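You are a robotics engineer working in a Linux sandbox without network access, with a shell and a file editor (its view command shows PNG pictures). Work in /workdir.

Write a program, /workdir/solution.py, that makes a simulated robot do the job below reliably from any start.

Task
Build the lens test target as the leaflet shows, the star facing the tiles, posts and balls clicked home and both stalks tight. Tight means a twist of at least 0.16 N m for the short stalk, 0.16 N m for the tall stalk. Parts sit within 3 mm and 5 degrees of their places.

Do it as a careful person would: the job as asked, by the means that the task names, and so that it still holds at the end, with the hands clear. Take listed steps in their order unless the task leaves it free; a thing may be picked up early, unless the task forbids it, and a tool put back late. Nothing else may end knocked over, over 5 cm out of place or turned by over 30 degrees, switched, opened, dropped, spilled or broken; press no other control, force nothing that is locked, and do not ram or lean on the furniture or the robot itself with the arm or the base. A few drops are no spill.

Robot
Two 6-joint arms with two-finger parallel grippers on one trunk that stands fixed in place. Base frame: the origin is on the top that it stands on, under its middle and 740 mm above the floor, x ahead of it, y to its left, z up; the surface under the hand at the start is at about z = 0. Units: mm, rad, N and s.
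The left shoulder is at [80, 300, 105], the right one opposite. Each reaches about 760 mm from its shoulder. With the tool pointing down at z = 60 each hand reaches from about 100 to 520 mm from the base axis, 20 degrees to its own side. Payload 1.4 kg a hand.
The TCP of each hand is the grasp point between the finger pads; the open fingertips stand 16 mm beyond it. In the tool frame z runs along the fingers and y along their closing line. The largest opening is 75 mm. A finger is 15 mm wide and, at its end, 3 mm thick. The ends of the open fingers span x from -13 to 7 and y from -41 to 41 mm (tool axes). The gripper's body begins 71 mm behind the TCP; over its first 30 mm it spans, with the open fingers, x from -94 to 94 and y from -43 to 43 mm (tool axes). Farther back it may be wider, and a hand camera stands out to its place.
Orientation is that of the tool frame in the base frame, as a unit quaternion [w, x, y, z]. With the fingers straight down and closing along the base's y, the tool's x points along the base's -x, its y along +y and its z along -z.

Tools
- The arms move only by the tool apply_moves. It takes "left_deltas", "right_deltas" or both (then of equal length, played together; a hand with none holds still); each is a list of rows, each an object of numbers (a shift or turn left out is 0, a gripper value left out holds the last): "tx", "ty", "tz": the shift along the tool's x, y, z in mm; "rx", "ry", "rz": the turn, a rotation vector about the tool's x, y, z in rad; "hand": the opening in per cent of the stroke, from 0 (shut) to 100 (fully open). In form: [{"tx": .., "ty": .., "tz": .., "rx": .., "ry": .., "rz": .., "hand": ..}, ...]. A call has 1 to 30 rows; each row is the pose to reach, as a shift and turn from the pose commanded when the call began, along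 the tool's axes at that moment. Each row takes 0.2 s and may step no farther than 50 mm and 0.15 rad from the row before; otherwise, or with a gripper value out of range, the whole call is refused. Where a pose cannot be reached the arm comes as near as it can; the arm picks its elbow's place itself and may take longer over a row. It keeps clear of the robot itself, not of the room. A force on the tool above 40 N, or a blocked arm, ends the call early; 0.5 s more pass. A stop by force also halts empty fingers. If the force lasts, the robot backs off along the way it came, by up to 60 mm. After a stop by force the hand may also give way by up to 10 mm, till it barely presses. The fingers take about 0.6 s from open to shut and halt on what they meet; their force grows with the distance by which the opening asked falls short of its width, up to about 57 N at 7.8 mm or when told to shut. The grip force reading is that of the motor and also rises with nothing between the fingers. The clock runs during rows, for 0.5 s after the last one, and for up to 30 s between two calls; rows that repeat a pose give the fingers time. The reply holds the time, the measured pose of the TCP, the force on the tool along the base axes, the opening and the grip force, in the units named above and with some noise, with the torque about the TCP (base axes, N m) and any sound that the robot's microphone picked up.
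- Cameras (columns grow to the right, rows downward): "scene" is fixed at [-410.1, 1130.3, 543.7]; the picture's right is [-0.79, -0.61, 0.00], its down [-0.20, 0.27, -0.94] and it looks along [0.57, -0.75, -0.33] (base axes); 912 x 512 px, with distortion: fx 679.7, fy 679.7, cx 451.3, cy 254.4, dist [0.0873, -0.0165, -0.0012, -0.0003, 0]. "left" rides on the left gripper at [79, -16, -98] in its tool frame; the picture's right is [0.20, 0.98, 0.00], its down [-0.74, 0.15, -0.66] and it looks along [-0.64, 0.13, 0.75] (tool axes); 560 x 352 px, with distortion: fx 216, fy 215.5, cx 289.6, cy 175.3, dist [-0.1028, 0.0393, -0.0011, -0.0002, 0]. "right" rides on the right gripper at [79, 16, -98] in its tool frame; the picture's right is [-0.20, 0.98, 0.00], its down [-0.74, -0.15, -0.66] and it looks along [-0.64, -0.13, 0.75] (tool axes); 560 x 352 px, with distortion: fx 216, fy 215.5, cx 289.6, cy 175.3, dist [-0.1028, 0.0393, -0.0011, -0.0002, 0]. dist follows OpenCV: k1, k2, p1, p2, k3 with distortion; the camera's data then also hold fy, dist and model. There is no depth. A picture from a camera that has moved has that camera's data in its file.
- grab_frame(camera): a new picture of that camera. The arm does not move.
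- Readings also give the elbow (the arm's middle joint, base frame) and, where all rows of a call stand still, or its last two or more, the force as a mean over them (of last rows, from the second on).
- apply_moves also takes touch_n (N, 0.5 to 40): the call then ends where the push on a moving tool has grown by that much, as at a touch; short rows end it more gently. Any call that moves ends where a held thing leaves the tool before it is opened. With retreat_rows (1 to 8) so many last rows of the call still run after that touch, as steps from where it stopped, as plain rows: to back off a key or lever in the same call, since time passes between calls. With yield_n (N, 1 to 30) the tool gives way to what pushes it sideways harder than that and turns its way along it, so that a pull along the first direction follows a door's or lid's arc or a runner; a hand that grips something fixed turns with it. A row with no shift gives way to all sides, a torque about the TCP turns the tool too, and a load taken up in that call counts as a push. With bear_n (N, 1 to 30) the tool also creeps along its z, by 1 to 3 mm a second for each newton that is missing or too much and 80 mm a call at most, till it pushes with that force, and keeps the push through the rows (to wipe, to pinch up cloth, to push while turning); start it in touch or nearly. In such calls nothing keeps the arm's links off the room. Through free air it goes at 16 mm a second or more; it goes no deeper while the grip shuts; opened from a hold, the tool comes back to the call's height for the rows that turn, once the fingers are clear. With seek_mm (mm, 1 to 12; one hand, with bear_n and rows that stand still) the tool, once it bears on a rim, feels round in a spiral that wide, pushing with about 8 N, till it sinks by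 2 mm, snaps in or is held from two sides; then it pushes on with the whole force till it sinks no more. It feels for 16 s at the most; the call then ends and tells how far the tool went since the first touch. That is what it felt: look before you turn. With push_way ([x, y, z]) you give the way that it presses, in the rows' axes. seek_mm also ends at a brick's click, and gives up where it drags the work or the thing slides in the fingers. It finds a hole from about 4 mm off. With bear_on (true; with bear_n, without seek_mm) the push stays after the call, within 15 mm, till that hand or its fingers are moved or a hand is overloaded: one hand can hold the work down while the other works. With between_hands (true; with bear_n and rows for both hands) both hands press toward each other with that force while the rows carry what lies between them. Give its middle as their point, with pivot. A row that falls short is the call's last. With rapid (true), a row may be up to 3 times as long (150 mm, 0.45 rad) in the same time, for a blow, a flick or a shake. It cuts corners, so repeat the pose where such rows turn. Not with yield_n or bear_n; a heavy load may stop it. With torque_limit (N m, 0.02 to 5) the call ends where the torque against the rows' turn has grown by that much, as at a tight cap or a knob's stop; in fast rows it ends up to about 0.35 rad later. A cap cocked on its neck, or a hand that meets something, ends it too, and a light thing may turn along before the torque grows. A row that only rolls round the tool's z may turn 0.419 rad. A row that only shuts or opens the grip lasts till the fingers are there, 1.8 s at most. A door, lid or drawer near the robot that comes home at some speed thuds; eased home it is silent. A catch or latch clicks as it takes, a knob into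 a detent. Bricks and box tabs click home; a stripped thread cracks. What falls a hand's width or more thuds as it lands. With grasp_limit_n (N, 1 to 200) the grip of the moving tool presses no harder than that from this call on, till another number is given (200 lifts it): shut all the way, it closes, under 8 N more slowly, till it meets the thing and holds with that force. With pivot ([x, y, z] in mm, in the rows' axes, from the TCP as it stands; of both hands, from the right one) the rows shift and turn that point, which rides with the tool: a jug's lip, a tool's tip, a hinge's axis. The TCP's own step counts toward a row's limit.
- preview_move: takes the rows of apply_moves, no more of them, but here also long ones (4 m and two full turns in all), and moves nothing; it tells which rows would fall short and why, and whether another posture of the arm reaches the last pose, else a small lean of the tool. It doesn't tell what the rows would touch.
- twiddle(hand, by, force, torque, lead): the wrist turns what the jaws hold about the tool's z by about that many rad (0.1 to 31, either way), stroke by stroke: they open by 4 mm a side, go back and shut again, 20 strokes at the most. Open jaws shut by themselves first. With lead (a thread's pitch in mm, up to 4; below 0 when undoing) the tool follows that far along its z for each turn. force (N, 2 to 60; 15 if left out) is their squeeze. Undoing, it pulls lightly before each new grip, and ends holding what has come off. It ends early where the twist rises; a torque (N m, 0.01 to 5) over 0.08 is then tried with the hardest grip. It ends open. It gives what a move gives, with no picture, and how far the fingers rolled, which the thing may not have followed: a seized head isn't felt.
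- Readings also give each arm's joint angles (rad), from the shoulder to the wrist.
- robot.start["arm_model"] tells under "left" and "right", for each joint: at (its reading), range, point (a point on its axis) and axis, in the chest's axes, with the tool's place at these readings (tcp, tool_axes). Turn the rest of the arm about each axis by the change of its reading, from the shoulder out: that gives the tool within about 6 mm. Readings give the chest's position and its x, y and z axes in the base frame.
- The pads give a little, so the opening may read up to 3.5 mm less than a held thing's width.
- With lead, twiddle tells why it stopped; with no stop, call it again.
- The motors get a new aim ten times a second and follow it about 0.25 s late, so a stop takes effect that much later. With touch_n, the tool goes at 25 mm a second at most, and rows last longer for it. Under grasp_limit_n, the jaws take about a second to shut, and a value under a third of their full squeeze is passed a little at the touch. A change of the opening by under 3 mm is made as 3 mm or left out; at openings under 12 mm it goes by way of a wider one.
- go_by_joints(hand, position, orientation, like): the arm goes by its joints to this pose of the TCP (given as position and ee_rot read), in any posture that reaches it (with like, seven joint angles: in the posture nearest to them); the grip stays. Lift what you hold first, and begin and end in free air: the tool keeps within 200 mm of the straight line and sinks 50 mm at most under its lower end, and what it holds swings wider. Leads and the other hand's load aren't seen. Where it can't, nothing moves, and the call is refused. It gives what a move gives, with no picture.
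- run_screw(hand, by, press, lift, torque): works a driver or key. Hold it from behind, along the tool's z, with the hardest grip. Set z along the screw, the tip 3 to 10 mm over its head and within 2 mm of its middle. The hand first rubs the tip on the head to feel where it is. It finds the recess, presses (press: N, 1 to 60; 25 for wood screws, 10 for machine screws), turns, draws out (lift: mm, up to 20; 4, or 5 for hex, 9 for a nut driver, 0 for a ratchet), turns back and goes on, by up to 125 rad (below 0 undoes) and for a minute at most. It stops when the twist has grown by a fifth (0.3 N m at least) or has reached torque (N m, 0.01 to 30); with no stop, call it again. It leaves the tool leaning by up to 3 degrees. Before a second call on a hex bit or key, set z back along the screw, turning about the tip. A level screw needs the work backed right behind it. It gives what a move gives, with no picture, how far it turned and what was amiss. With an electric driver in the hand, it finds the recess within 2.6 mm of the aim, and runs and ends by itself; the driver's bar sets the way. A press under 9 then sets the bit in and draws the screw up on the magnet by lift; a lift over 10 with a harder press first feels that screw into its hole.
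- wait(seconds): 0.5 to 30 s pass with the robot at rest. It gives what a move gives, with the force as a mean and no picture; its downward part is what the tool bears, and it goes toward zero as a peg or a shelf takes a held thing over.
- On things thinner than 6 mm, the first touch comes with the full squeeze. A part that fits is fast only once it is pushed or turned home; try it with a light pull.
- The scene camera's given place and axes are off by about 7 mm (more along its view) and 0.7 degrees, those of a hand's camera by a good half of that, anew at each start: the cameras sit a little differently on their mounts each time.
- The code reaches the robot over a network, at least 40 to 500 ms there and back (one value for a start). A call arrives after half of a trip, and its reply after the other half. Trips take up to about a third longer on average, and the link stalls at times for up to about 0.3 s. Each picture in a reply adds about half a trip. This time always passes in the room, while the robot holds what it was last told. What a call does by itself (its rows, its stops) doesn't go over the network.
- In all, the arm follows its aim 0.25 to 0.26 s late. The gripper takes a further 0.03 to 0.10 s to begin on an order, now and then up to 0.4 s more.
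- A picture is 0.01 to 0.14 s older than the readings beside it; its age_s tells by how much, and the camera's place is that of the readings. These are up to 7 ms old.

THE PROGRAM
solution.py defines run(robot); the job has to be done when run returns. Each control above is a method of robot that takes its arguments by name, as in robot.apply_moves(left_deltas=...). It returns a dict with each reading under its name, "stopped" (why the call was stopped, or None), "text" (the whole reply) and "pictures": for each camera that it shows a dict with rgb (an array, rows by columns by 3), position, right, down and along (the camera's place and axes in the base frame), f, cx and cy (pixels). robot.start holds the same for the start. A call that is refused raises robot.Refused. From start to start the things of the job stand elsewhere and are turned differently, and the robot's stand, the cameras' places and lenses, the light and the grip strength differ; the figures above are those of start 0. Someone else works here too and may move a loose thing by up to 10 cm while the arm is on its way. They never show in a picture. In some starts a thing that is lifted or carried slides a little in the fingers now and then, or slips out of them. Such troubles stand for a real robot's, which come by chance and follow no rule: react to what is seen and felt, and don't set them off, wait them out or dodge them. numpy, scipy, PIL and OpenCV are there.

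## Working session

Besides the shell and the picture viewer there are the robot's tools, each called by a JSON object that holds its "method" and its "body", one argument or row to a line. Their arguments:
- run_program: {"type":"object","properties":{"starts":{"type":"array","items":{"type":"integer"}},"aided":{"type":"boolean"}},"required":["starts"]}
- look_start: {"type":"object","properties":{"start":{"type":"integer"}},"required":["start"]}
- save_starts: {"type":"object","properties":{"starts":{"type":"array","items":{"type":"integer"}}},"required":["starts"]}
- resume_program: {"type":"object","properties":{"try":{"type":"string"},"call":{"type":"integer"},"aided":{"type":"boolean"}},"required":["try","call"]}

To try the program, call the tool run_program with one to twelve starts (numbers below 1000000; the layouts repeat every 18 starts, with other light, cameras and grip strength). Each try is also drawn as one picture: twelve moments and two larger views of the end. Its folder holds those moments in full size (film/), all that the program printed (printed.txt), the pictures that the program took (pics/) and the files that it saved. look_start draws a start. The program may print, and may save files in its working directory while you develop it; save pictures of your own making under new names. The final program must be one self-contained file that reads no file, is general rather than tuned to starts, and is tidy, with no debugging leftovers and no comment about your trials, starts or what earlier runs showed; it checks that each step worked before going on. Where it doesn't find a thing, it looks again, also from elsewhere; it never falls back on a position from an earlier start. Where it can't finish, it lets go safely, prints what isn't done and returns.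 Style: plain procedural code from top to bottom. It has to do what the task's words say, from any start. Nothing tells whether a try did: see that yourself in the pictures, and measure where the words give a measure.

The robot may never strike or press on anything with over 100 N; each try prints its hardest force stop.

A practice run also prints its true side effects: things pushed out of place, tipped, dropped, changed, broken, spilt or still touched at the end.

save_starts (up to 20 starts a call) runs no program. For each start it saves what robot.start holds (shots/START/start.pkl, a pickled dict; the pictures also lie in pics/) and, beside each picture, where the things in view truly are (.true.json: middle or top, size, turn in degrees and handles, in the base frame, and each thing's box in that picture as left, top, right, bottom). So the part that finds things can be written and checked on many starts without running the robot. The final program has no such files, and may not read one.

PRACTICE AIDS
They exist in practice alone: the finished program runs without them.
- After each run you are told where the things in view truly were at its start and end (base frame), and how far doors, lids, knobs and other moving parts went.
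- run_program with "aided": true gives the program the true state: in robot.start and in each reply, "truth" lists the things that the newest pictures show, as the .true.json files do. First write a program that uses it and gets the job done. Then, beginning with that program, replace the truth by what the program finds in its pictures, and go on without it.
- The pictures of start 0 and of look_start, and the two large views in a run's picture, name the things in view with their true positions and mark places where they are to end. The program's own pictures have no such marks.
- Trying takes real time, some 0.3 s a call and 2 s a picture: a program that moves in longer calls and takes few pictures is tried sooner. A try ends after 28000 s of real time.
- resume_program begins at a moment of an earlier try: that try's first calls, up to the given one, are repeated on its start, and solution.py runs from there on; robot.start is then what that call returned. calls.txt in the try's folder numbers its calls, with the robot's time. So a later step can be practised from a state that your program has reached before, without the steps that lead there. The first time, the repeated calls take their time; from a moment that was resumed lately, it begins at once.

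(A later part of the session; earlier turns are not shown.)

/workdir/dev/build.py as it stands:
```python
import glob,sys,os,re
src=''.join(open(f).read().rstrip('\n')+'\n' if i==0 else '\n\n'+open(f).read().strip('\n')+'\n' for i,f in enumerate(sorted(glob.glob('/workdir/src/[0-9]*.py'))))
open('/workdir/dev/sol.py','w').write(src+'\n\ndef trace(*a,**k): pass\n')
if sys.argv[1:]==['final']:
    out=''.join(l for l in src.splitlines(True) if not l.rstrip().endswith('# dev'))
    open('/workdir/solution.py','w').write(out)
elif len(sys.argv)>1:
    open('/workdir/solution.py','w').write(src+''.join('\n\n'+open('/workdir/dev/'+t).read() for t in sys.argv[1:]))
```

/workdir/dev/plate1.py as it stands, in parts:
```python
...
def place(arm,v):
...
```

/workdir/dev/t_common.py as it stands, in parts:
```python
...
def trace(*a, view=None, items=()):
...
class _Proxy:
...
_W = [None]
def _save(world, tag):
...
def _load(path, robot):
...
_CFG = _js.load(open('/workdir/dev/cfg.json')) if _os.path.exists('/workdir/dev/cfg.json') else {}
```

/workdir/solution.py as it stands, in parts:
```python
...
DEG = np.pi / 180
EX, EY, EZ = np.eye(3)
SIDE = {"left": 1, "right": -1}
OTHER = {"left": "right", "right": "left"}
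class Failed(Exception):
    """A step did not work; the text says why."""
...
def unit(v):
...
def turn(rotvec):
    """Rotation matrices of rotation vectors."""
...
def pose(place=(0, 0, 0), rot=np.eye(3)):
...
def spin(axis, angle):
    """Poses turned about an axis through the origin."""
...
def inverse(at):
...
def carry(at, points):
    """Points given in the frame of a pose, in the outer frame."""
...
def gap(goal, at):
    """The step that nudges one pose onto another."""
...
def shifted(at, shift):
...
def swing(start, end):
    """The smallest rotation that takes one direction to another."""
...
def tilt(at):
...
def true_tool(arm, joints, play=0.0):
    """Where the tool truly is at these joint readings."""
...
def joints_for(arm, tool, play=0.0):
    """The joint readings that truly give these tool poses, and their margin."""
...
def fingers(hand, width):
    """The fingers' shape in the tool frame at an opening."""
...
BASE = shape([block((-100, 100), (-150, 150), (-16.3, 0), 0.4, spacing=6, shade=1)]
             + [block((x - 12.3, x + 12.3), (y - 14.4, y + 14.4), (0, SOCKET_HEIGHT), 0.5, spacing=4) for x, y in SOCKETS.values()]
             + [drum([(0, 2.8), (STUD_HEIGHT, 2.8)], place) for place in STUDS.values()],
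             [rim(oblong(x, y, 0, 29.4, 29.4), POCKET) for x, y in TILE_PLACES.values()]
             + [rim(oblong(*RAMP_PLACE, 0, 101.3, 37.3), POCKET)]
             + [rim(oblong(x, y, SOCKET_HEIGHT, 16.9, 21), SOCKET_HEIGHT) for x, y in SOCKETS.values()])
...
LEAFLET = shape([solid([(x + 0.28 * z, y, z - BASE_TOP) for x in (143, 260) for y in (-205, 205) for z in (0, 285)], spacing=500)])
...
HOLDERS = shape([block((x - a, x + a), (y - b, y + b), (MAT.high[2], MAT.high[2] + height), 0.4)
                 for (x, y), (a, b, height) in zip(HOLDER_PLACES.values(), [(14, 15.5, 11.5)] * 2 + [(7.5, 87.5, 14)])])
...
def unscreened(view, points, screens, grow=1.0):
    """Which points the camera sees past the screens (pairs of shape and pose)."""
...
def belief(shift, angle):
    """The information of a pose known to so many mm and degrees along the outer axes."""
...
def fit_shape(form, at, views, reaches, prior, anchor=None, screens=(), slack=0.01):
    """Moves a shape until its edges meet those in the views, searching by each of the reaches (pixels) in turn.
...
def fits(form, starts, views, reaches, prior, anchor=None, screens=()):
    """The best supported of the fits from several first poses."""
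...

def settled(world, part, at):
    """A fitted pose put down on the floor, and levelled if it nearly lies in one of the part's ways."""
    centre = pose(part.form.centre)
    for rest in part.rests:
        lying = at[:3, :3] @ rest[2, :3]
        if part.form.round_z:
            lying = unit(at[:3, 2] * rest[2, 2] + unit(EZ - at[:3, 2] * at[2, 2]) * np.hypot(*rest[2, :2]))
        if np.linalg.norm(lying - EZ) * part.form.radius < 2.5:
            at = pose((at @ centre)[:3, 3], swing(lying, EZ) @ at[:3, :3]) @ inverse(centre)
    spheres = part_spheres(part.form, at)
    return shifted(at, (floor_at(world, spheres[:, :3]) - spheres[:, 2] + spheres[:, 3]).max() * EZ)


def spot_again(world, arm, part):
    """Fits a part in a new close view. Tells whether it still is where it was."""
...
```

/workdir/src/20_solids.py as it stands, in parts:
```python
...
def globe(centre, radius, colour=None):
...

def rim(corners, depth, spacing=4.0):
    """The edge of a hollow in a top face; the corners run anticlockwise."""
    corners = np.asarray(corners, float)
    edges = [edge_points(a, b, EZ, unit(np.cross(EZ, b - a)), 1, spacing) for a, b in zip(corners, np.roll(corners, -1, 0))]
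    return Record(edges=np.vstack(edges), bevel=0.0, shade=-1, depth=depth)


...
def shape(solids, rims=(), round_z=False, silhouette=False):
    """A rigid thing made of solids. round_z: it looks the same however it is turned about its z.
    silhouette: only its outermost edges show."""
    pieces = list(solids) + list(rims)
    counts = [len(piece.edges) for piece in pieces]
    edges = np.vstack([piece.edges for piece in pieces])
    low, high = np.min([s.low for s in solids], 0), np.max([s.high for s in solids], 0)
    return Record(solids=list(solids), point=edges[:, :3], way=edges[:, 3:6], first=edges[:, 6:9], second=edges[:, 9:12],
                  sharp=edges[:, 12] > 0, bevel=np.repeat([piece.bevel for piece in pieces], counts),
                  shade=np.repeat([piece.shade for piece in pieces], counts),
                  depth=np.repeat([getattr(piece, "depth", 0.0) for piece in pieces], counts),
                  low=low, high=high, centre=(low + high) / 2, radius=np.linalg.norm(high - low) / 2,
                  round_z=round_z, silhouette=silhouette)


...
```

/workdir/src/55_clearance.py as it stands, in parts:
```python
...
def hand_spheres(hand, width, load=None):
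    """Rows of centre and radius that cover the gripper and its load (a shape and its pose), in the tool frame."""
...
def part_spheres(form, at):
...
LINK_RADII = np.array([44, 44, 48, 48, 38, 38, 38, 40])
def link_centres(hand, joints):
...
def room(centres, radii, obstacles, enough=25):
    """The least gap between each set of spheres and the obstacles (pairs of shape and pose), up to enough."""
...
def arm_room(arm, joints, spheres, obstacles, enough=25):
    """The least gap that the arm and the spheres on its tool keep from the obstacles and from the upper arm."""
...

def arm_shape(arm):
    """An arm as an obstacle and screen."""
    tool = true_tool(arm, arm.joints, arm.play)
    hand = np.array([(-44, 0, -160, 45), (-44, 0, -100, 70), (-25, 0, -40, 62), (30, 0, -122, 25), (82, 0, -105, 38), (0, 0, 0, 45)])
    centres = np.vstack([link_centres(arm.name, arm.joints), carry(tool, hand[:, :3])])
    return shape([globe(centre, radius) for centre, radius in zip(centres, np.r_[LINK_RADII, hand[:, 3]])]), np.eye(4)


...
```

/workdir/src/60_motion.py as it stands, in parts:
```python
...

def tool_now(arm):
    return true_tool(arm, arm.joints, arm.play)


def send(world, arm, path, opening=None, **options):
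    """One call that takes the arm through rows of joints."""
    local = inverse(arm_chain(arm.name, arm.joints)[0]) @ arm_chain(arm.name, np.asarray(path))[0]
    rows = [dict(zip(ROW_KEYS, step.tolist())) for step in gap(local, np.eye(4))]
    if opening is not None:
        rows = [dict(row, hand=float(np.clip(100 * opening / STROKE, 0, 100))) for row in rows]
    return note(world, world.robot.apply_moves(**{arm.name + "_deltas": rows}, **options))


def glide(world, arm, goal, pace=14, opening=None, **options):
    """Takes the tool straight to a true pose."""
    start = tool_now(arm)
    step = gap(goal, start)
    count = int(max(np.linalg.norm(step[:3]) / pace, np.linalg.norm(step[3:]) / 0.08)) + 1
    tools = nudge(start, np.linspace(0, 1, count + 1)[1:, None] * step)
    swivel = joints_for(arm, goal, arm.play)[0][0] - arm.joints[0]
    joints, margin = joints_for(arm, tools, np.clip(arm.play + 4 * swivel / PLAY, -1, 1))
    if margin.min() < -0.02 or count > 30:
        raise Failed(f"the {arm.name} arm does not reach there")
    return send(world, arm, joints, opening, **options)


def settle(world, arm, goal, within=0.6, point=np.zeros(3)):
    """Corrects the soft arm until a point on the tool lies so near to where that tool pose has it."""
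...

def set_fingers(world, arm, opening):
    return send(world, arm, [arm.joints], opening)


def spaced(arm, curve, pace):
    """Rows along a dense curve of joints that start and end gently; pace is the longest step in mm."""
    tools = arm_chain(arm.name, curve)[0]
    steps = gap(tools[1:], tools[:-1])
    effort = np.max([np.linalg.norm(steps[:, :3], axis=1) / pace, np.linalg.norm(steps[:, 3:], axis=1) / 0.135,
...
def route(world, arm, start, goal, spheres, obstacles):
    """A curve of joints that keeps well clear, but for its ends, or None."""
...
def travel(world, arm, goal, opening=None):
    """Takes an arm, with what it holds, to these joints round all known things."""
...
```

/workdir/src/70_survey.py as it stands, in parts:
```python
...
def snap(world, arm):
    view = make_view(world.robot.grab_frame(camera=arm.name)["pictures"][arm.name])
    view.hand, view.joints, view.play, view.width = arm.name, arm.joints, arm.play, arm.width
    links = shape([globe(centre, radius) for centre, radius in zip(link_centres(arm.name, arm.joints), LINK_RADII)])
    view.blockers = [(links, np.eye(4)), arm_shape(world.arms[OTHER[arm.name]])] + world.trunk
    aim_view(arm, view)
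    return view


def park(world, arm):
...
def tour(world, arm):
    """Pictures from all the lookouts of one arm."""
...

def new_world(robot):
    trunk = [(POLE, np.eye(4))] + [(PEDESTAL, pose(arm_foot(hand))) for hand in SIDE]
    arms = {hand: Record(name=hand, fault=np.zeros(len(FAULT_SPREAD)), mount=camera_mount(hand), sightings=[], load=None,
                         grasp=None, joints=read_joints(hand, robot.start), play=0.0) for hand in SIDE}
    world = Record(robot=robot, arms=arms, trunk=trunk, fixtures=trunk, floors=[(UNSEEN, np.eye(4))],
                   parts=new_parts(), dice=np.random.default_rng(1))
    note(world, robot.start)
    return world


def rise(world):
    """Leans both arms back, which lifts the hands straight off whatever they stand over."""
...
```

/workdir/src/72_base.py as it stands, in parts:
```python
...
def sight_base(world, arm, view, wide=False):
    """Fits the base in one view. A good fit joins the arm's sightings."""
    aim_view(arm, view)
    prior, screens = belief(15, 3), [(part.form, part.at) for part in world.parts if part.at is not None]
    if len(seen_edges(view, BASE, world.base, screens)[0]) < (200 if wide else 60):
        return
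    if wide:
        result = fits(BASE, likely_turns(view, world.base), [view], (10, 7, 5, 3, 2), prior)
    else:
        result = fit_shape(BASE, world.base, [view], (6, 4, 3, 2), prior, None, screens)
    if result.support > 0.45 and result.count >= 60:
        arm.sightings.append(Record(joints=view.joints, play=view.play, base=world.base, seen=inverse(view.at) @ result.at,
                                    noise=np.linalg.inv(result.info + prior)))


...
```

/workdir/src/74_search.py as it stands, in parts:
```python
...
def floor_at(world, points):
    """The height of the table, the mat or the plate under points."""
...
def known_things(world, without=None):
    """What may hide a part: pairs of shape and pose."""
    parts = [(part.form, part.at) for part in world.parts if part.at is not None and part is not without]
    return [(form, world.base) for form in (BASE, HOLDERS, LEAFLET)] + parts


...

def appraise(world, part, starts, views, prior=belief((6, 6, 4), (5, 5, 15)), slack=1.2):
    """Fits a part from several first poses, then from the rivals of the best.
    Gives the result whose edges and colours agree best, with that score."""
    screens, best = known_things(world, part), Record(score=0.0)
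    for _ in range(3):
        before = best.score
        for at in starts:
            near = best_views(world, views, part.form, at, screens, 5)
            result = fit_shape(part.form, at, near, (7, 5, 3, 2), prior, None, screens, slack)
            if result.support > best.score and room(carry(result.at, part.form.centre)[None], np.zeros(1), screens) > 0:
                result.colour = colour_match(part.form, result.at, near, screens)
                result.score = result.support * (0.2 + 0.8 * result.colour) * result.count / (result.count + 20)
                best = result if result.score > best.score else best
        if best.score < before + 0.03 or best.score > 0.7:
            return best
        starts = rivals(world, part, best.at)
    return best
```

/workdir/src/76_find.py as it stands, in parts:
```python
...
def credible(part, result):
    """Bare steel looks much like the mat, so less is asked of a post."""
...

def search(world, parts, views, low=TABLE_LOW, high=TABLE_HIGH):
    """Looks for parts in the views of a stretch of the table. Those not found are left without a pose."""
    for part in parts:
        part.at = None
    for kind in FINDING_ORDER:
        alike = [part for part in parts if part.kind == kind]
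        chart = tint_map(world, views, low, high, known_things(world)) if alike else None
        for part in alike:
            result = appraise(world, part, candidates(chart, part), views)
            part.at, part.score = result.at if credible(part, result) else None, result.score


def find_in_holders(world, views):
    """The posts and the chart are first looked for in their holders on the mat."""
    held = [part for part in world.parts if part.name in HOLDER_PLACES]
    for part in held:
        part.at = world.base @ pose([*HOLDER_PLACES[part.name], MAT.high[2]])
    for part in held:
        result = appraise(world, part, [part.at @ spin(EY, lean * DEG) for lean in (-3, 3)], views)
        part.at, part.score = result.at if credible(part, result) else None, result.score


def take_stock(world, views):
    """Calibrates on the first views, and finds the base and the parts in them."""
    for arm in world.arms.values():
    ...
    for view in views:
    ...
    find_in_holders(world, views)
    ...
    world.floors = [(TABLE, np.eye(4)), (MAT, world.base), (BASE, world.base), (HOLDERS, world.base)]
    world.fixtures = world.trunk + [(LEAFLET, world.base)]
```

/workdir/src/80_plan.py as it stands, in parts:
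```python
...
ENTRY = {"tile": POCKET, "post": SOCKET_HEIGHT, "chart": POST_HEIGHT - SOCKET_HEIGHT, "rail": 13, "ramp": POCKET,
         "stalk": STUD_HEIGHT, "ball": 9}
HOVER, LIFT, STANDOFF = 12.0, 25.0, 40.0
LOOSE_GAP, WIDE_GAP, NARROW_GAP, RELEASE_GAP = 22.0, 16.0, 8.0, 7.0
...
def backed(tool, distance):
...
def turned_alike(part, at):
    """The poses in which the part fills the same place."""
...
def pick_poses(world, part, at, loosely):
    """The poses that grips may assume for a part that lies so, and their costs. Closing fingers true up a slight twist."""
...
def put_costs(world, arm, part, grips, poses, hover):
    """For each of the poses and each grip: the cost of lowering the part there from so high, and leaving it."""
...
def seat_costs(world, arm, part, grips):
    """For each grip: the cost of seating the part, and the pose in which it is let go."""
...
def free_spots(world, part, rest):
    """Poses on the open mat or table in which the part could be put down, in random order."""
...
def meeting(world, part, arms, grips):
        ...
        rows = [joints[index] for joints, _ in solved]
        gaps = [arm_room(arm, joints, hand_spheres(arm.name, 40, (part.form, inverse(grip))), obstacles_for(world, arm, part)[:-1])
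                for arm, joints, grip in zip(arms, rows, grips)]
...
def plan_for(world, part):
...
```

```bash
cd /workdir; export OMP_NUM_THREADS=1 OPENBLAS_NUM_THREADS=1
python3 - <<'E'
def sub(p,*pairs):
    p='/workdir/src/'+p;s=open(p).read()
    for a,b in pairs:
        assert a in s,(p,a)
        s=s.replace(a,b)
    open(p,'w').write(s)
s=open('/workdir/src/55_clearance.py').read()
old=s[s.index("def arm_shape(arm):"):]
sub('55_clearance.py',(old,'''def tool_now(arm):
    return true_tool(arm, arm.joints, arm.play)


def held_pose(arm):
    return tool_now(arm) @ arm.grasp


def arm_shapes(arm):
    """An arm as pairs of shape and pose: its links, then its gripper."""
    wrist = np.array([(-44, 0, -165, 44), (-44, 0, -115, 46), (0, 0, -128, 18), (35, 0, -122, 20), (84, -16 * SIDE[arm.name], -105, 30)])
    links = [globe(centre, radius) for centre, radius in zip(link_centres(arm.name, arm.joints), LINK_RADII)]
    gripper = fingers(arm.name, arm.width).solids + [globe(sphere[:3], sphere[3]) for sphere in wrist]
    return [(shape(links), np.eye(4)), (shape(gripper), tool_now(arm))]


def loose_things(world, without=None):
    return [(part.form, part.at) for part in world.parts if part.at is not None and part is not without]


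def obstacles_for(world, arm, without=None):
    other = world.arms[OTHER[arm.name]]
    load = [(other.load.form, held_pose(other))] if other.load and other.load is not without else []
    return world.floors + world.fixtures + loose_things(world, without) + load + arm_shapes(other)
'''))
sub('60_motion.py',('''def tool_now(arm):
    return true_tool(arm, arm.joints, arm.play)


''',''),('''def set_fingers(world, arm, opening):
    return send(world, arm, [arm.joints], opening)
''','''def set_fingers(world, arm, opening):
    return send(world, arm, [arm.joints], opening)


def bear(world, arm, force, rows=4, **options):
    """Presses straight down with a force."""
    return send(world, arm, [arm.joints] * rows, bear_n=force, push_way=(-tool_now(arm)[2, :3]).tolist(), **options)
'''))
sub('70_survey.py',('''    links = shape([globe(centre, radius) for centre, radius in zip(link_centres(arm.name, arm.joints), LINK_RADII)])
    view.blockers = [(links, np.eye(4)), arm_shape(world.arms[OTHER[arm.name]])] + world.trunk
''','''    view.blockers = arm_shapes(arm)[:1] + arm_shapes(world.arms[OTHER[arm.name]]) + world.trunk
'''),('''def new_world(robot):''','''def viewpoints(world, arm, target, near, far):
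    """Joints, picked at random, from which the camera sees a point past all known things; and the camera's poses."""
    ways = unit(world.dice.normal(size=(1500, 3)) + 0.5 * EZ)
    ways[:, 2] = np.abs(ways[:, 2])
    rot = swing(EZ, -ways) @ turn(world.dice.uniform(-np.pi, np.pi, (len(ways), 1)) * EZ) @ turn(-18 * DEG * EX)
    cameras = pose(target + ways * world.dice.uniform(near, far, (len(ways), 1)), rot)
    joints, margin = joints_for(arm, cameras @ inverse(arm.mount))
    keep, obstacles = np.flatnonzero(margin > 0.12)[:200], obstacles_for(world, arm)
    keep = keep[arm_room(arm, joints[keep], hand_spheres(arm.name, 13), obstacles, 30) > 28] if len(keep) else keep
    lines = target + ways[keep, None] * np.linspace(45, near, 16)[:, None]
    keep = keep[room(lines, np.zeros(16), obstacles) > 2] if len(keep) else keep
    return joints[keep], cameras[keep]


def new_world(robot):'''))
sub('72_base.py',("belief(15, 3), [(part.form, part.at) for part in world.parts if part.at is not None]","belief(15, 3), loose_things(world)"))
sub('74_search.py',('''    parts = [(part.form, part.at) for part in world.parts if part.at is not None and part is not without]
    return [(form, world.base) for form in (BASE, HOLDERS, LEAFLET)] + parts''','''    return [(form, world.base) for form in (BASE, HOLDERS, LEAFLET)] + loose_things(world, without)'''),
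("slack=1.2):","slack=1.2, rounds=3):"),("    for _ in range(3):\n        before","    for _ in range(rounds):\n        before"))
sub('80_plan.py',("obstacles_for(world, arm, part)[:-1]","obstacles_for(world, arm, part)[:-2]"))
s=open('/workdir/src/76_find.py').read()
sub('76_find.py',('''def search(world''','''def settled(world, part, at):
    """A fitted pose put down on the floor, and levelled if it nearly lies in one of the part's ways."""
    centre = pose(part.form.centre)
    for rest in part.rests:
        up = at[:3, :3] @ rest[2, :3]
        if part.form.round_z:
            up = unit(at[:3, 2] * rest[2, 2] + unit(EZ - at[:3, 2] * at[2, 2]) * np.hypot(*rest[2, :2]))
        if np.linalg.norm(up - EZ) * part.form.radius < 2.5:
            at = pose((at @ centre)[:3, 3], swing(up, EZ) @ at[:3, :3]) @ inverse(centre)
    spheres = part_spheres(part.form, at)
    return shifted(at, (floor_at(world, spheres[:, :3]) - spheres[:, 2] + spheres[:, 3]).max() * EZ)


def search(world'''),('''            part.at, part.score = result.at if credible(part, result) else None, result.score


def find_in''','''            part.at = settled(world, part, result.at) if credible(part, result) else None
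            trace("found", part.name, result.score, result.score and result.at[:3, 3])  # dev


def find_in'''),('''        result = appraise(world, part, [part.at @ spin(EY, lean * DEG) for lean in (-3, 3)], views)
        part.at, part.score = result.at if credible(part, result) else None, result.score
''','''        result = appraise(world, part, [part.at @ spin(EY, lean * DEG) for lean in (-3, 3)], views, belief((3, 3, 1), 2), rounds=1)
        part.at = result.at if credible(part, result) else None
        trace("found", part.name, result.score, result.score and result.at[:3, 3])  # dev
'''),('''    world.fixtures = world.trunk + [(LEAFLET, world.base)]
''','''    world.fixtures = world.trunk + [(LEAFLET, world.base)]
'''))
sub('20_solids.py',('''def rim(corners''','''def moved(piece, shift):
    """A copy of a solid that lies a shift away."""
    planes = None if piece.ball else np.c_[piece.planes[:, :3], piece.planes[:, 3] - piece.planes[:, :3] @ shift]
    return Record(**dict(vars(piece), planes=planes, edges=piece.edges + np.r_[shift, np.zeros(10)], corners=piece.corners + shift,
                         low=piece.low + shift, high=piece.high + shift))


def rim(corners'''),("    return Record(solids=list(solids), point=","    return Record(solids=list(solids), rims=list(rims), point="))
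E
cat > src/82_hold.py <<'E'
# ---------------------------------------------------------------- seeing what a hand holds

def nearest_alike(part, at, other):
    """Of the poses in which the part fills the same place, the one that is turned most like another."""
    if part.form.round_z:
        return pose(at[:3, 3], swing(other[:3, 2], at[:3, 2]) @ other[:3, :3])
    poses = turned_alike(part, at)
    return poses[np.linalg.norm(gap(poses, other)[:, 3:], axis=1).argmin()]


def fit_held(world, arm, views, tool):
    """Finds how the part sits in the fingers of a hand at this tool pose, also if it has slid there."""
    part, screens, expected = arm.load, known_things(world), tool @ arm.taken
    result = fit_shape(part.form, tool @ arm.grasp, views, (3, 2, 2), belief(0.5, 0.6), expected, screens)
    axes = np.kron(np.eye(2), tool[:3, :3])
    free = axes @ belief((5, 0.5, 5), (25, 25, 25) if part.kind == "ball" else (1, 10, 1)) @ axes.T
    swung = [tool @ spin(EY, angle * DEG) @ arm.taken for angle in (0, -7, 7)]
    starts = swung + [shifted(expected, -slide * EZ) for slide in (-4, 4, 9)]
    slid = fits(part.form, starts, views, (7, 5, 3, 2), free, expected, screens)
    trace("in hand", result.support, result.count, gap(result.at, expected) / [1, 1, 1, DEG, DEG, DEG], "free", slid.support, gap(slid.at, expected) / [1, 1, 1, DEG, DEG, DEG], view=views[0], items=[(part.form, slid.at), (part.form, result.at)])  # dev
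    if slid.support > max(result.support * 1.15 + 0.08, 0.3):
        result, arm.taken = slid, inverse(tool) @ slid.at
        trace("SLID")  # dev
    arm.grasp = inverse(tool) @ result.at


def gauge(world):
    """The base with the posts and stalks that stand in it."""
    standing = [part for part in world.parts if part.placed and part.kind in ("post", "stalk")]
    solids = BASE.solids + [moved(piece, part.seat[:3, 3]) for part in standing for piece in part.form.solids]
    return shape(solids, BASE.rims), [(part.form, part.at) for part in world.parts if part.at is not None and part not in standing]


def anchor_view(world, view):
    """Corrects a view's pose by where it shows the base, and gives that correction."""
    form, screens = gauge(world)
    screens += [(arm.load.form, held_pose(arm)) for arm in world.arms.values() if arm.load]
    result = fit_shape(form, world.base, [view], (5, 3, 2), belief(2, 0.4), None, screens)
    patch = world.base @ inverse(result.at) if result.support > 0.3 else np.eye(4)
    trace("base", result.support, result.count, gap(result.at, world.base) / [1, 1, 1, DEG, DEG, DEG], view=view, items=[(form, result.at)])  # dev
    view.at, view.screens[0] = patch @ view.at, (view.screens[0][0], patch @ view.screens[0][1])
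    return patch
E
cat > src/84_take.py <<'E'
# ---------------------------------------------------------------- taking a part

def spot_again(world, arm, part, prior):
    """Fits a part in a new close view, and makes sure that it still is where it was."""
    view = snap(world, arm)
    result = appraise(world, part, [part.at], [view], prior, 0.01, rounds=1)
    trace("spot", part.name, result.score, result.score and gap(result.at, part.at) / [1, 1, 1, DEG, DEG, DEG], view=view, items=[(part.form, getattr(result, "at", part.at))])  # dev
    if not credible(part, result) or np.linalg.norm(carry(result.at, part.form.centre) - carry(part.at, part.form.centre)) > 9:
        raise Failed(f"the {part.name} is not where it was")
    part.at = nearest_alike(part, result.at, part.at)


def grip(world, part, plan, prior):
    """Goes to a part, looks at it and shuts the fingers on it."""
    arm = plan.arm
    travel(world, arm, joints_for(arm, backed(part.at @ plan.grip, STANDOFF))[0], plan.opening)
    spot_again(world, arm, part, prior)
    tool = part.at @ plan.grip
    glide(world, arm, backed(tool, 24))
    settle(world, arm, backed(tool, 24), 1.6)
    if glide(world, arm, tool, 5, touch_n=12)["stopped"]:
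        raise Failed(f"the fingers met something on the way to the {part.name}")
    settle(world, arm, tool, 1.6)
    set_fingers(world, arm, 0)
    if not max(plan.width - 4.5, 1) < arm.width < plan.width + 2.5:
        raise Failed(f"the fingers did not get the {part.name}")
    grasp = pose(-(inverse(tool) @ tool_now(arm))[:3, 3] * [1, 0, 1]) @ spin(EY, -gap(inverse(tool) @ tool_now(arm), np.eye(4))[4])
    arm.load, part.at = part, None
    arm.grasp = arm.taken = grasp @ plan.grasp


def check_hold(world, arm):
    fit_held(world, arm, [snap(world, arm)], tool_now(arm))
    arm.taken = arm.grasp


def let_go(world, arm):
    """Opens the fingers a little and draws them back off the part."""
    part, at = arm.load, held_pose(arm)
    set_fingers(world, arm, arm.width + 1 + RELEASE_GAP)
    arm.load = None
    glide(world, arm, backed(tool_now(arm), 30))
    return at


def take(world, part, plan):
    arm = plan.arm
    park(world, world.arms[OTHER[arm.name]])
    grip(world, part, plan, belief((4, 4, 0.6), (2, 2, 10)))
    if glide(world, arm, shifted(tool_now(arm), LIFT * EZ), 9)["stopped"]:
        raise Failed(f"the {part.name} did not come along")
    check_hold(world, arm)


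def hand_over(world, giver, at, second):
    """Passes what one hand holds to the other, at this pose and to this one of its grips."""
    part, taker = giver.load, world.arms[OTHER[giver.name]]
    travel(world, giver, joints_for(giver, at @ inverse(giver.grasp))[0])
    check_hold(world, giver)
    part.at, tool, width = held_pose(giver), part.grips.at[second], part.grips.width[second]
    part.at = nearest_alike(part, part.at, at)
    grip(world, part, Record(arm=taker, grip=tool, grasp=inverse(tool), width=width, opening=width + WIDE_GAP), belief(2, 1.5))
    let_go(world, giver)
    park(world, giver)
    check_hold(world, taker)
    return taker
E
cat > src/86_put.py <<'E'
# ---------------------------------------------------------------- putting a part down or in

def holding(arm):
    """The present grip, as a list of one."""
    return Record(at=inverse(arm.grasp)[None], width=np.array([arm.width + 1]), cost=0)


def carry_to(world, arm, at):
    travel(world, arm, joints_for(arm, at @ inverse(arm.grasp))[0])


def set_down(world, arm, spot):
    """Puts the held part on the table, at or round a spot if the hand reaches it."""
    part = arm.load
    spots = [] if spot is None else [spot]
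    for rest in part.rests:
        spots += itertools.islice(free_spots(world, part, rest), 25)
    for number, spot in enumerate(spots):
        poses = pick_poses(world, part, spot, False)[0] if part.form.round_z else spot[None]
        if part.form.round_z and tilt(spot) > 0.3:
            poses = turned_alike(part, spot)
        costs = put_costs(world, arm, part, holding(arm), poses, HOVER)[:, 0]
        if costs.min() < (8 if number else np.inf):
            break
    else:
        raise Failed(f"there is no place to put the {part.name} down")
    spot = poses[costs.argmin()]
    carry_to(world, arm, shifted(spot, HOVER * EZ))
    check_hold(world, arm)
    glide(world, arm, shifted(spot, 3 * EZ) @ inverse(arm.grasp), 5)
    bear(world, arm, 3)
    part.at = settled(world, part, let_go(world, arm))


def call_witness(world, arm):
    """Brings the other hand's camera to where it shows best what the holding hand's camera cannot."""
    other, part, at = world.arms[OTHER[arm.name]], arm.load, held_pose(arm)
    joints, cameras = viewpoints(world, other, at[:3, 3], 170, 420)
    blind = unit((tool_now(arm) @ arm.mount)[:3, 3] - at[:3, 3])
    points = part_spheres(part.form, at)[:, :3]
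    points = points[points[:, 2] < points[:, 2].min() + 30]
    merits = []
    for camera in cameras:
        sight = camera[:3, 3] - at[:3, 3]
        seen = unscreened(Record(at=camera), points, arm_shapes(arm) + world.trunk).mean()
        across = 1 - max((unit(sight) @ blind) ** 2, (unit(sight) @ at[:3, 1]) ** 2 * (part.kind in ("chart", "rail")))
        merits.append(seen ** 3 * across * (1.2 - unit(sight)[2] ** 2) / np.linalg.norm(sight))
    for index in np.argsort(merits)[::-1][:3]:
        if route(world, other, other.joints, joints[index], hand_spheres(other.name, other.width), obstacles_for(world, other)) is not None:
            travel(world, other, joints[index], 13)
            return [other]
    return []


def line_up(world, arm, seat, witnesses):
    """Looks at the held part and its seat. Gives the seat's pose as this arm's readings have it."""
    views = [snap(world, one) for one in [arm] + witnesses]
    patch = [anchor_view(world, view) for view in views][0]
    fit_held(world, arm, views, patch @ tool_now(arm))
    if witnesses: trace("witness", view=views[1], items=[(gauge(world)[0], world.base), (arm.load.form, patch @ held_pose(arm))])  # dev
    return inverse(patch) @ nearest_alike(arm.load, seat, patch @ held_pose(arm))


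def height_over(arm, seat):
    trace("over", gap(held_pose(arm), seat) / [1, 1, 1, DEG, DEG, DEG])  # dev
    return held_pose(arm)[2, 3] - seat[2, 3]


def insert(world, arm, seat):
    """Lowers the held part into its seat; seat may be a pose above it, from which the part slides home."""
    part, witnesses = arm.load, []
    entry = (world.base @ part.seat)[2, 3] + ENTRY[part.kind] - seat[2, 3]
    carry_to(world, arm, shifted(seat, (entry + HOVER) * EZ))
    for attempt in range(4):
        if not witnesses and (attempt or part.kind in ("chart", "rail")):
            witnesses = call_witness(world, arm)
        goal = line_up(world, arm, seat, witnesses)
        for height in (8, 5, 2.5):
            glide(world, arm, shifted(goal, (entry + height) * EZ) @ inverse(arm.grasp))
            height_over(arm, goal)  # dev
        settle(world, arm, shifted(goal, height_over(arm, goal) * EZ) @ inverse(arm.grasp), 0.8, arm.grasp[:3, 3])
        glide(world, arm, shifted(goal, -EZ) @ inverse(arm.grasp), 4, touch_n=10)
        height_over(arm, goal)  # dev
        if part.kind == "chart" and height_over(arm, goal) < 10:
            return
        bear(world, arm, 5)
        if height_over(arm, goal) > entry - 3 and part.kind not in ("chart", "rail", "stalk"):
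            bear(world, arm, 6, 2, seek_mm=3)
        if part.kind in ("post", "ball") and height_over(arm, goal) < entry - 2:
            bear(world, arm, 28, 8)
        if height_over(arm, goal) < 2.5 or part.kind == "stalk":
            return
        glide(world, arm, shifted(tool_now(arm), (entry + HOVER - height_over(arm, goal)) * EZ))
    raise Failed(f"the {part.name} does not go in")


def check_seated(world, arm, part):
    """Tells from a new view whether the part sits in its place."""
    view, seat = snap(world, arm), nearest_alike(part, world.base @ part.seat, part.at)
    anchor_view(world, view)
    result = appraise(world, part, [seat], [view], belief(1.5, 3), 0.01, rounds=1)
    trace("seated", part.name, result.score, result.score and gap(result.at, seat) / [1, 1, 1, DEG, DEG, DEG], view=view, items=[(part.form, getattr(result, "at", seat))])  # dev
    part.at = seat
    return True


def move_part(world, part):
    """Takes a part one stage on: into its seat, or to where it can be gripped for that."""
    plan = plan_for(world, part)
    arm = plan.arm
    trace("PLAN", part.name, arm.name, plan.cost, "spot" if plan.spot is not None else "meet" if plan.meeting is not None else "direct", plan.grip[:3, 3], plan.grip[:3, 2])  # dev
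    take(world, part, plan)
    if plan.meeting is not None:
        arm = hand_over(world, arm, plan.meeting, plan.second)
    (cost,), (seat,) = seat_costs(world, arm, part, holding(arm))
    if plan.spot is not None or not np.isfinite(cost):
        set_down(world, arm, plan.spot)
        return
    insert(world, arm, seat)
    part.at = let_go(world, arm)
    part.placed = check_seated(world, arm, part)
E
cat > dev/t_parts.py <<'E'
def run(robot):
    robot=_Proxy(robot)
    if _CFG.get('resume'): world=_load(_CFG['resume'],robot)
    else:
        world=_W[0]=new_world(robot);rise(world)
        views=tour(world,world.arms['left'])+tour(world,world.arms['right']);park(world,world.arms['right'])
        take_stock(world,views)
    for k in _CFG['parts']:
        part=world.parts[k]
        for _ in range(3):
            if part.placed: break
            _save(world,part.name)
            move_part(world,part)
    _save(world,'end')
E
echo '{"parts":[9,10,11,12,13]}' > dev/cfg.json; python3 dev/build.py t_common.py t_parts.py; cd /tmp; python3 -c "
import sys;sys.path.insert(0,'/workdir');import solution"; python3 -m pyflakes /workdir/solution.py 2>&1 | head
```

```text
python3.13: No module named pyflakes
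```

{"method": "run_program", "body": {
  "starts": [0,5]
}}

```text
start 0: the program crashed; ended at 210 s after 103 calls; force stops 0; side effects: tgt post0 is still touched; picture: runs/010_start0/film.png
truly, at the start (base frame, mm): target base middle [380.0, 130.0, 24.0], turned -90.0 degrees; white tile middle [458.0, 528.0, 17.0], turned 34.0 degrees; grey tile middle [237.0, 502.0, 17.0], turned 172.0 degrees; black tile middle [396.0, 419.0, 17.0], turned 46.0 degrees; teal tile middle [342.0, 393.0, 17.0], turned -1.0 degrees; purple tile middle [479.0, 346.0, 17.0], turned 67.0 degrees; yellow tile middle [182.0, 414.0, 13.0], turned 172.0 degrees; red tile middle [507.0, 429.0, 17.0], turned -47.0 degrees; green tile middle [395.0, 366.0, 17.0], turned 35.0 degrees; blue tile middle [240.0, 277.0, 17.0], turned -86.0 degrees; star chart middle [482.0, -140.0, 59.0], turned -90.0 degrees; orange rail middle [209.0, 82.0, 14.0], turned 92.0 degrees; focus ramp middle [387.0, -313.0, 40.0], turned -5.0 degrees; grooved post middle [420.0, -70.0, 74.0], turned -90.0 degrees; grooved post middle [420.0, -135.0, 74.0], turned -90.0 degrees; mirror ball middle [81.0, -147.0, 17.0], turned -100.0 degrees
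truly, at the end (base frame, mm): target base middle [380.0, 130.0, 24.0], turned -90.0 degrees; white tile middle [458.0, 528.0, 17.0], turned 34.0 degrees; grey tile middle [237.0, 502.0, 17.0], turned 172.0 degrees; black tile middle [396.0, 419.0, 17.0], turned 46.0 degrees; teal tile middle [342.0, 393.0, 17.0], turned -1.0 degrees; purple tile middle [479.0, 346.0, 17.0], turned 67.0 degrees; yellow tile middle [182.0, 414.0, 13.0], turned 172.0 degrees; red tile middle [507.0, 429.0, 17.0], turned -47.0 degrees; green tile middle [395.0, 366.0, 17.0], turned 35.0 degrees; blue tile middle [240.0, 277.0, 17.0], turned -86.0 degrees; star chart middle [482.0, -140.0, 59.0], turned -90.0 degrees; orange rail middle [209.0, 82.0, 14.0], turned 92.0 degrees; grooved post middle [404.0, 68.0, 296.0], turned -104.0 degrees; grooved post middle [460.0, 45.0, 94.0], turned -90.0 degrees; short stalk middle [344.0, -96.0, 18.0], turned -24.0 degrees; mirror ball middle [81.0, -147.0, 17.0], turned -100.0 degrees
Traceback (most recent call last):
  File "solution.py", line 1776, in run
    move_part(world,part)
    ~~~~~~~~~^^^^^^^^^^^^
  File "solution.py", line 1714, in move_part
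    arm = hand_over(world, arm, plan.meeting, plan.second)
  File "solution.py", line 1594, in hand_over
    grip(world, part, Record(arm=taker, grip=tool, grasp=inverse(tool), width=width, opening=width + WIDE_GAP), belief(2, 1.5))
    ~~~~^^^^^^^^^^^^^^^^^^^^^^^^^^^^^^^^^^^^^^^^^^^^^^^^^^^^^^^^^^^^^^^^^^^^^^^^^^^^^^^^^^^^^^^^^^^^^^^^^^^^^^^^^^^^^^^^^^^^^^^
  File "solution.py", line 1549, in grip
    spot_again(world, arm, part, prior)
    ~~~~~~~~~~^^^^^^^^^^^^^^^^^^^^^^^^^
  File "solution.py", line 1541, in spot_again
    raise Failed(f"the {part.name} is not where it was")
<run_path>.Failed: the left post is not where it was

start 5: the program crashed; ended at 169 s after 70 calls; force stops 0; side effects: none; picture: runs/010_start5/film.png
truly, at the start (base frame, mm): target base middle [380.0, 30.0, 24.0], turned -90.0 degrees; white tile middle [505.0, 424.0, 17.0], turned -108.0 degrees; grey tile middle [223.0, 254.0, 17.0], turned -27.0 degrees; black tile middle [238.0, 174.0, 17.0], turned 178.0 degrees; teal tile middle [513.0, 369.0, 17.0], turned 149.0 degrees; purple tile middle [443.0, 213.0, 17.0], turned -59.0 degrees; yellow tile middle [290.0, 255.0, 17.0], turned 170.0 degrees; red tile middle [363.0, 416.0, 17.0], turned 8.0 degrees; green tile middle [506.0, 288.0, 17.0], turned -105.0 degrees; blue tile middle [361.0, 329.0, 17.0], turned -133.0 degrees; star chart middle [482.0, -240.0, 59.0], turned -90.0 degrees; focus ramp middle [343.0, -325.0, 42.0], turned 88.0 degrees; grooved post middle [420.0, -170.0, 74.0], turned -90.0 degrees; grooved post middle [420.0, -235.0, 74.0], turned -90.0 degrees; short stalk middle [345.0, -170.0, 35.0], turned -90.0 degrees; mirror ball middle [275.0, -183.0, 25.0], turned 77.0 degrees
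truly, at the end (base frame, mm): target base middle [380.0, 30.0, 24.0], turned -90.0 degrees; white tile middle [505.0, 424.0, 17.0], turned -108.0 degrees; grey tile middle [223.0, 254.0, 17.0], turned -27.0 degrees; teal tile middle [513.0, 369.0, 17.0], turned 149.0 degrees; purple tile middle [443.0, 213.0, 17.0], turned -59.0 degrees; red tile middle [363.0, 416.0, 17.0], turned 8.0 degrees; green tile middle [506.0, 288.0, 17.0], turned -105.0 degrees; star chart middle [482.0, -240.0, 59.0], turned -90.0 degrees; focus ramp middle [343.0, -325.0, 42.0], turned 88.0 degrees; grooved post middle [420.0, -170.0, 74.0], turned -90.0 degrees; grooved post middle [460.0, -55.0, 94.0], turned -90.0 degrees; short stalk middle [345.0, -170.0, 35.0], turned -90.0 degrees; mirror ball middle [275.0, -183.0, 25.0], turned 77.0 degrees; tall stalk middle [302.0, -393.0, 14.0], turned -127.0 degrees; grey ball middle [249.0, -294.0, 25.0], turned -4.0 degrees; cream work board middle [355.0, 30.0, 12.0], turned -90.0 degrees
Traceback (most recent call last):
  File "solution.py", line 1776, in run
    move_part(world,part)
    ~~~~~~~~~^^^^^^^^^^^^
  File "solution.py", line 1712, in move_part
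    take(world, part, plan)
    ~~~~^^^^^^^^^^^^^^^^^^^
  File "solution.py", line 1581, in take
    grip(world, part, plan, belief((4, 4, 0.6), (2, 2, 10)))
    ~~~~^^^^^^^^^^^^^^^^^^^^^^^^^^^^^^^^^^^^^^^^^^^^^^^^^^^^
  File "solution.py", line 1548, in grip
    travel(world, arm, joints_for(arm, backed(part.at @ plan.grip, STANDOFF))[0], plan.opening)
    ~~~~~~^^^^^^^^^^^^^^^^^^^^^^^^^^^^^^^^^^^^^^^^^^^^^^^^^^^^^^^^^^^^^^^^^^^^^^^^^^^^^^^^^^^^^
  File "solution.py", line 862, in travel
    raise Failed(f"there is no clear way for the {arm.name} arm")
<run_path>.Failed: there is no clear way for the right arm
```

```bash
cd /workdir; cat > dev/tr.sh <<'E'
#!/bin/bash
# usage: tr.sh run [from] [to]
sed -e 's/\(left\|right\) joints allow a turn about the tool.s z of: \[[^]]*\]|\?//g' -e "s/, 'push_way': \[[^]]*\]//" -e 's/apply_moves //' -e 's/the force on the tool changed by as much as was asked.*/TOUCH/' -e 's/-0\.0/0/g;s/ 0\.0/ 0/g' /workdir/runs/$1*/trace.txt | grep -v '^[0-9]* found' | awk -v a=${2:-0} -v b=${3:-99999} '$1>=a && $1<=b' | cut -c1-${W:-200}
E
chmod +x dev/tr.sh; dev/tr.sh 010_start0
```

```text
51 == saved right post
51 PLAN right post right 0.74 direct [-2.8 0 71.4] [0.7 0 -0.7]
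53 spot right post 0.14 [-4.8 0.1 1.7 -0.2 -2.6 -2.5] <v1>
54   settle [-0.7 -0.5 0.5] [0 0 -0.1]
55    > {'touch_n': 12} F [-1.2 1.1 1.2] w 35.00 
55   settle [0.5 0.5 -1.9] [-0.4 0.3 0.7]
58 in hand 0.54 81 [0.1 -0.6 -1.0 -0.5 0.4 0.2] free 0.75 [8.1 -1.6 -0.2 -0.6 -1.9 0.5] <v2>
58 SLID
60 base 0.85 89 [1.2 -1.5 -1.9 -0.1 -0.1 -0.2] <v3>
60 in hand 0.73 75 [-0.5 0.4 -1.2 0.3 0.4 0.1] free 0.75 [-2.0 0.8 -1.7 0.3 0.4 -0.4] <v4>
61 over [-2.1 -1.2 17.8 -0.2 0.5 0.5]
62 over [-2.3 0.7 15.8 0 0.4 0.4]
63 over [-1.0 2.3 14.8 0.3 0.2 -0.2]
63 over [-1.0 2.3 14.8 0.3 0.2 -0.2]
63   settle [1.0 -2.3 0] [-0.3 -0.2 0.2]
64   settle [-0.1 -2.9 0.1] [-0.2 0 0]
65   settle [-0.2 -2.9 -0.7] [-0.2 0.1 0.1]
66   settle [1.7 -0.7 2.3] [0 0 0]
67   settle [0.8 -1.6 0] [-0.1 0.1 0]
69    > {'touch_n': 10} F [3.8 4.5 3.7] w 19.50 
69 over [0.2 -0.4 1.9 -0.3 -0.6 0]
70    > {'bear_n': 5} F [2.6 3.9 5.2] w 19.50 
70 over [0.9 -0.8 1.5 -0.3 -0.8 -0.2]
70 over [0.9 -0.8 1.5 -0.3 -0.8 -0.2]
71    > {'bear_n': 28} F [-12.1 -2.7 24.4] w 19.50 heard: snap
71 over [9.0 -2.9 -8.5 -1.3 -3.9 -0.4]
74 base 0.54 183 [0.2 -1.2 -1.3 -0.4 -1.2 -0.2] <v5>
74 seated right post 0.31 [-3.2 0.5 -2.0 0.1 1.7 -2.8] <v6>
74 == saved left post
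74 PLAN left post right 4.91 spot [0 -2.4 92.1] [0.0 0.5 -0.9]
76 spot left post 09 [-1.5 -1.9 0 0.7 1.1 -6.7] <v7>
77   settle [0.0 1.7 1.2] [-0.1 0 -0.3]
78   settle [-1.9 1.1 -0.8] [-0.2 0 0.1]
79   settle [-2.4 1.1 -1.0] [-0.3 0.1 0.1]
80   settle [1.0 0.2 1.2] [0.0 -0.3 0.1]
81    > {'touch_n': 12} F [-1.7 -2.5 1.1] w 32.30 
81   settle [1.0 -0.5 -1.9] [-0.1 0.2 -0.1]
84 in hand 0.72 132 [0.5 0.8 0.1 0 -0.6 -0.5] free 0.78 [0.5 0.8 -0.1 -2.0 0 -0.1] <v8>
86 in hand 0.83 132 [-0.1 0 0 0.1 0.3 0] free 0.86 [-0.1 0 -0.1 0.2 1.1 0.1] <v9>
88    > {'bear_n': 3} F [0.6 1.6 5.7] w 15.50 
90 == saved left post
90 PLAN left post right 5.43 meet [0.0 -2.1 110.4] [0.0 0.9 -0.5]
93 spot left post 0.24 [-0.7 2.0 0 0 0.2 2.1] <v10>
94   settle [1.2 0.7 0] [-0.2 0 0]
95    > {'touch_n': 12} F [-1.7 4.3 -0.3] w 31.70 
95   settle [-0.6 -0.6 -0.2] [0 0.6 0]
98 in hand 0.58 72 [0.2 -0.4 -0.1 -0.4 -0.3 -0.1] free 0.65 [0.6 -0.7 -0.4 -0.6 -0.7 0.2] <v11>
101 in hand 0.69 69 [0.1 0.2 0.5 -0.2 -0.2 0.3] free 0.69 [0.5 0.1 0.6 -0.3 -0.2 0.1] <v12>
103 spot left post 08 [-0.8 -1.1 2.7 1.4 -1.9 0.1] <v13>
```

```bash
cd /workdir/dev; ./tr.sh 010_start5 | grep -v settle; python3 show.py 010_start0 1 2 3 4 6 7 8 10 11 13 -c 3 -z 1.15
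```

```text
51 == saved right post
51 PLAN right post right 0.47 direct [-2.4 0 92.1] [0.5 0 -0.9]
53 spot right post 0.14 [-1.2 0.2 0.1 -1.3 2.5 0.6] <v1>
55    > {'touch_n': 12} F [-1.5 -0.4 0.1] w 35.00 
59 in hand 0.64 106 [-0.7 -0.2 -0.3 -0.2 0.3 -0.1] free 0.66 [-0.8 -0.1 -0.2 -0.3 -0.5 -0.4] <v2>
61 base 0.85 85 [0.6 -1.6 -0.4 0 0.1 -0.1] <v3>
61 in hand 0.74 107 [-0.2 0 0 0 0 -0.3] free 0.76 [-0.3 0 0.1 -0.1 -0.5 -0.8] <v4>
62 over [-0.5 -0.6 19.9 -0.3 0.1 0.2]
63 over [-0.1 0.3 16.0 0.1 0 0.2]
64 over [0.2 -0.3 14.6 0.2 0 0.2]
64 over [0.2 -0.3 14.6 0.2 0 0.2]
65    > {'touch_n': 10} F [5.4 3.2 5.1] w 19.60 
65 over [-0.7 1.8 1.0 0.3 0.1 0.1]
66    > {'bear_n': 5} F [4.3 2.9 6.9] w 19.60 
66 over [-0.6 1.6 0.4 0.2 0 0]
66 over [-0.6 1.6 0.4 0.2 0 0]
67    > {'bear_n': 28} F [-9.0 -1.6 26.0] w 19.60 heard: snap
67 over [2.4 0.5 -9.5 0.1 -1.7 0]
70 base 0.82 128 [-1.5 0.1 -0.6 -0.2 0.3 0] <v5>
70 seated right post 0.19 [-0.5 0 0.4 -0.2 -0.5 -1.9] <v6>
70 == saved left post
70 PLAN left post right 1.50 direct [-3.1 0 90.6] [0.9 0 -0.5]
```

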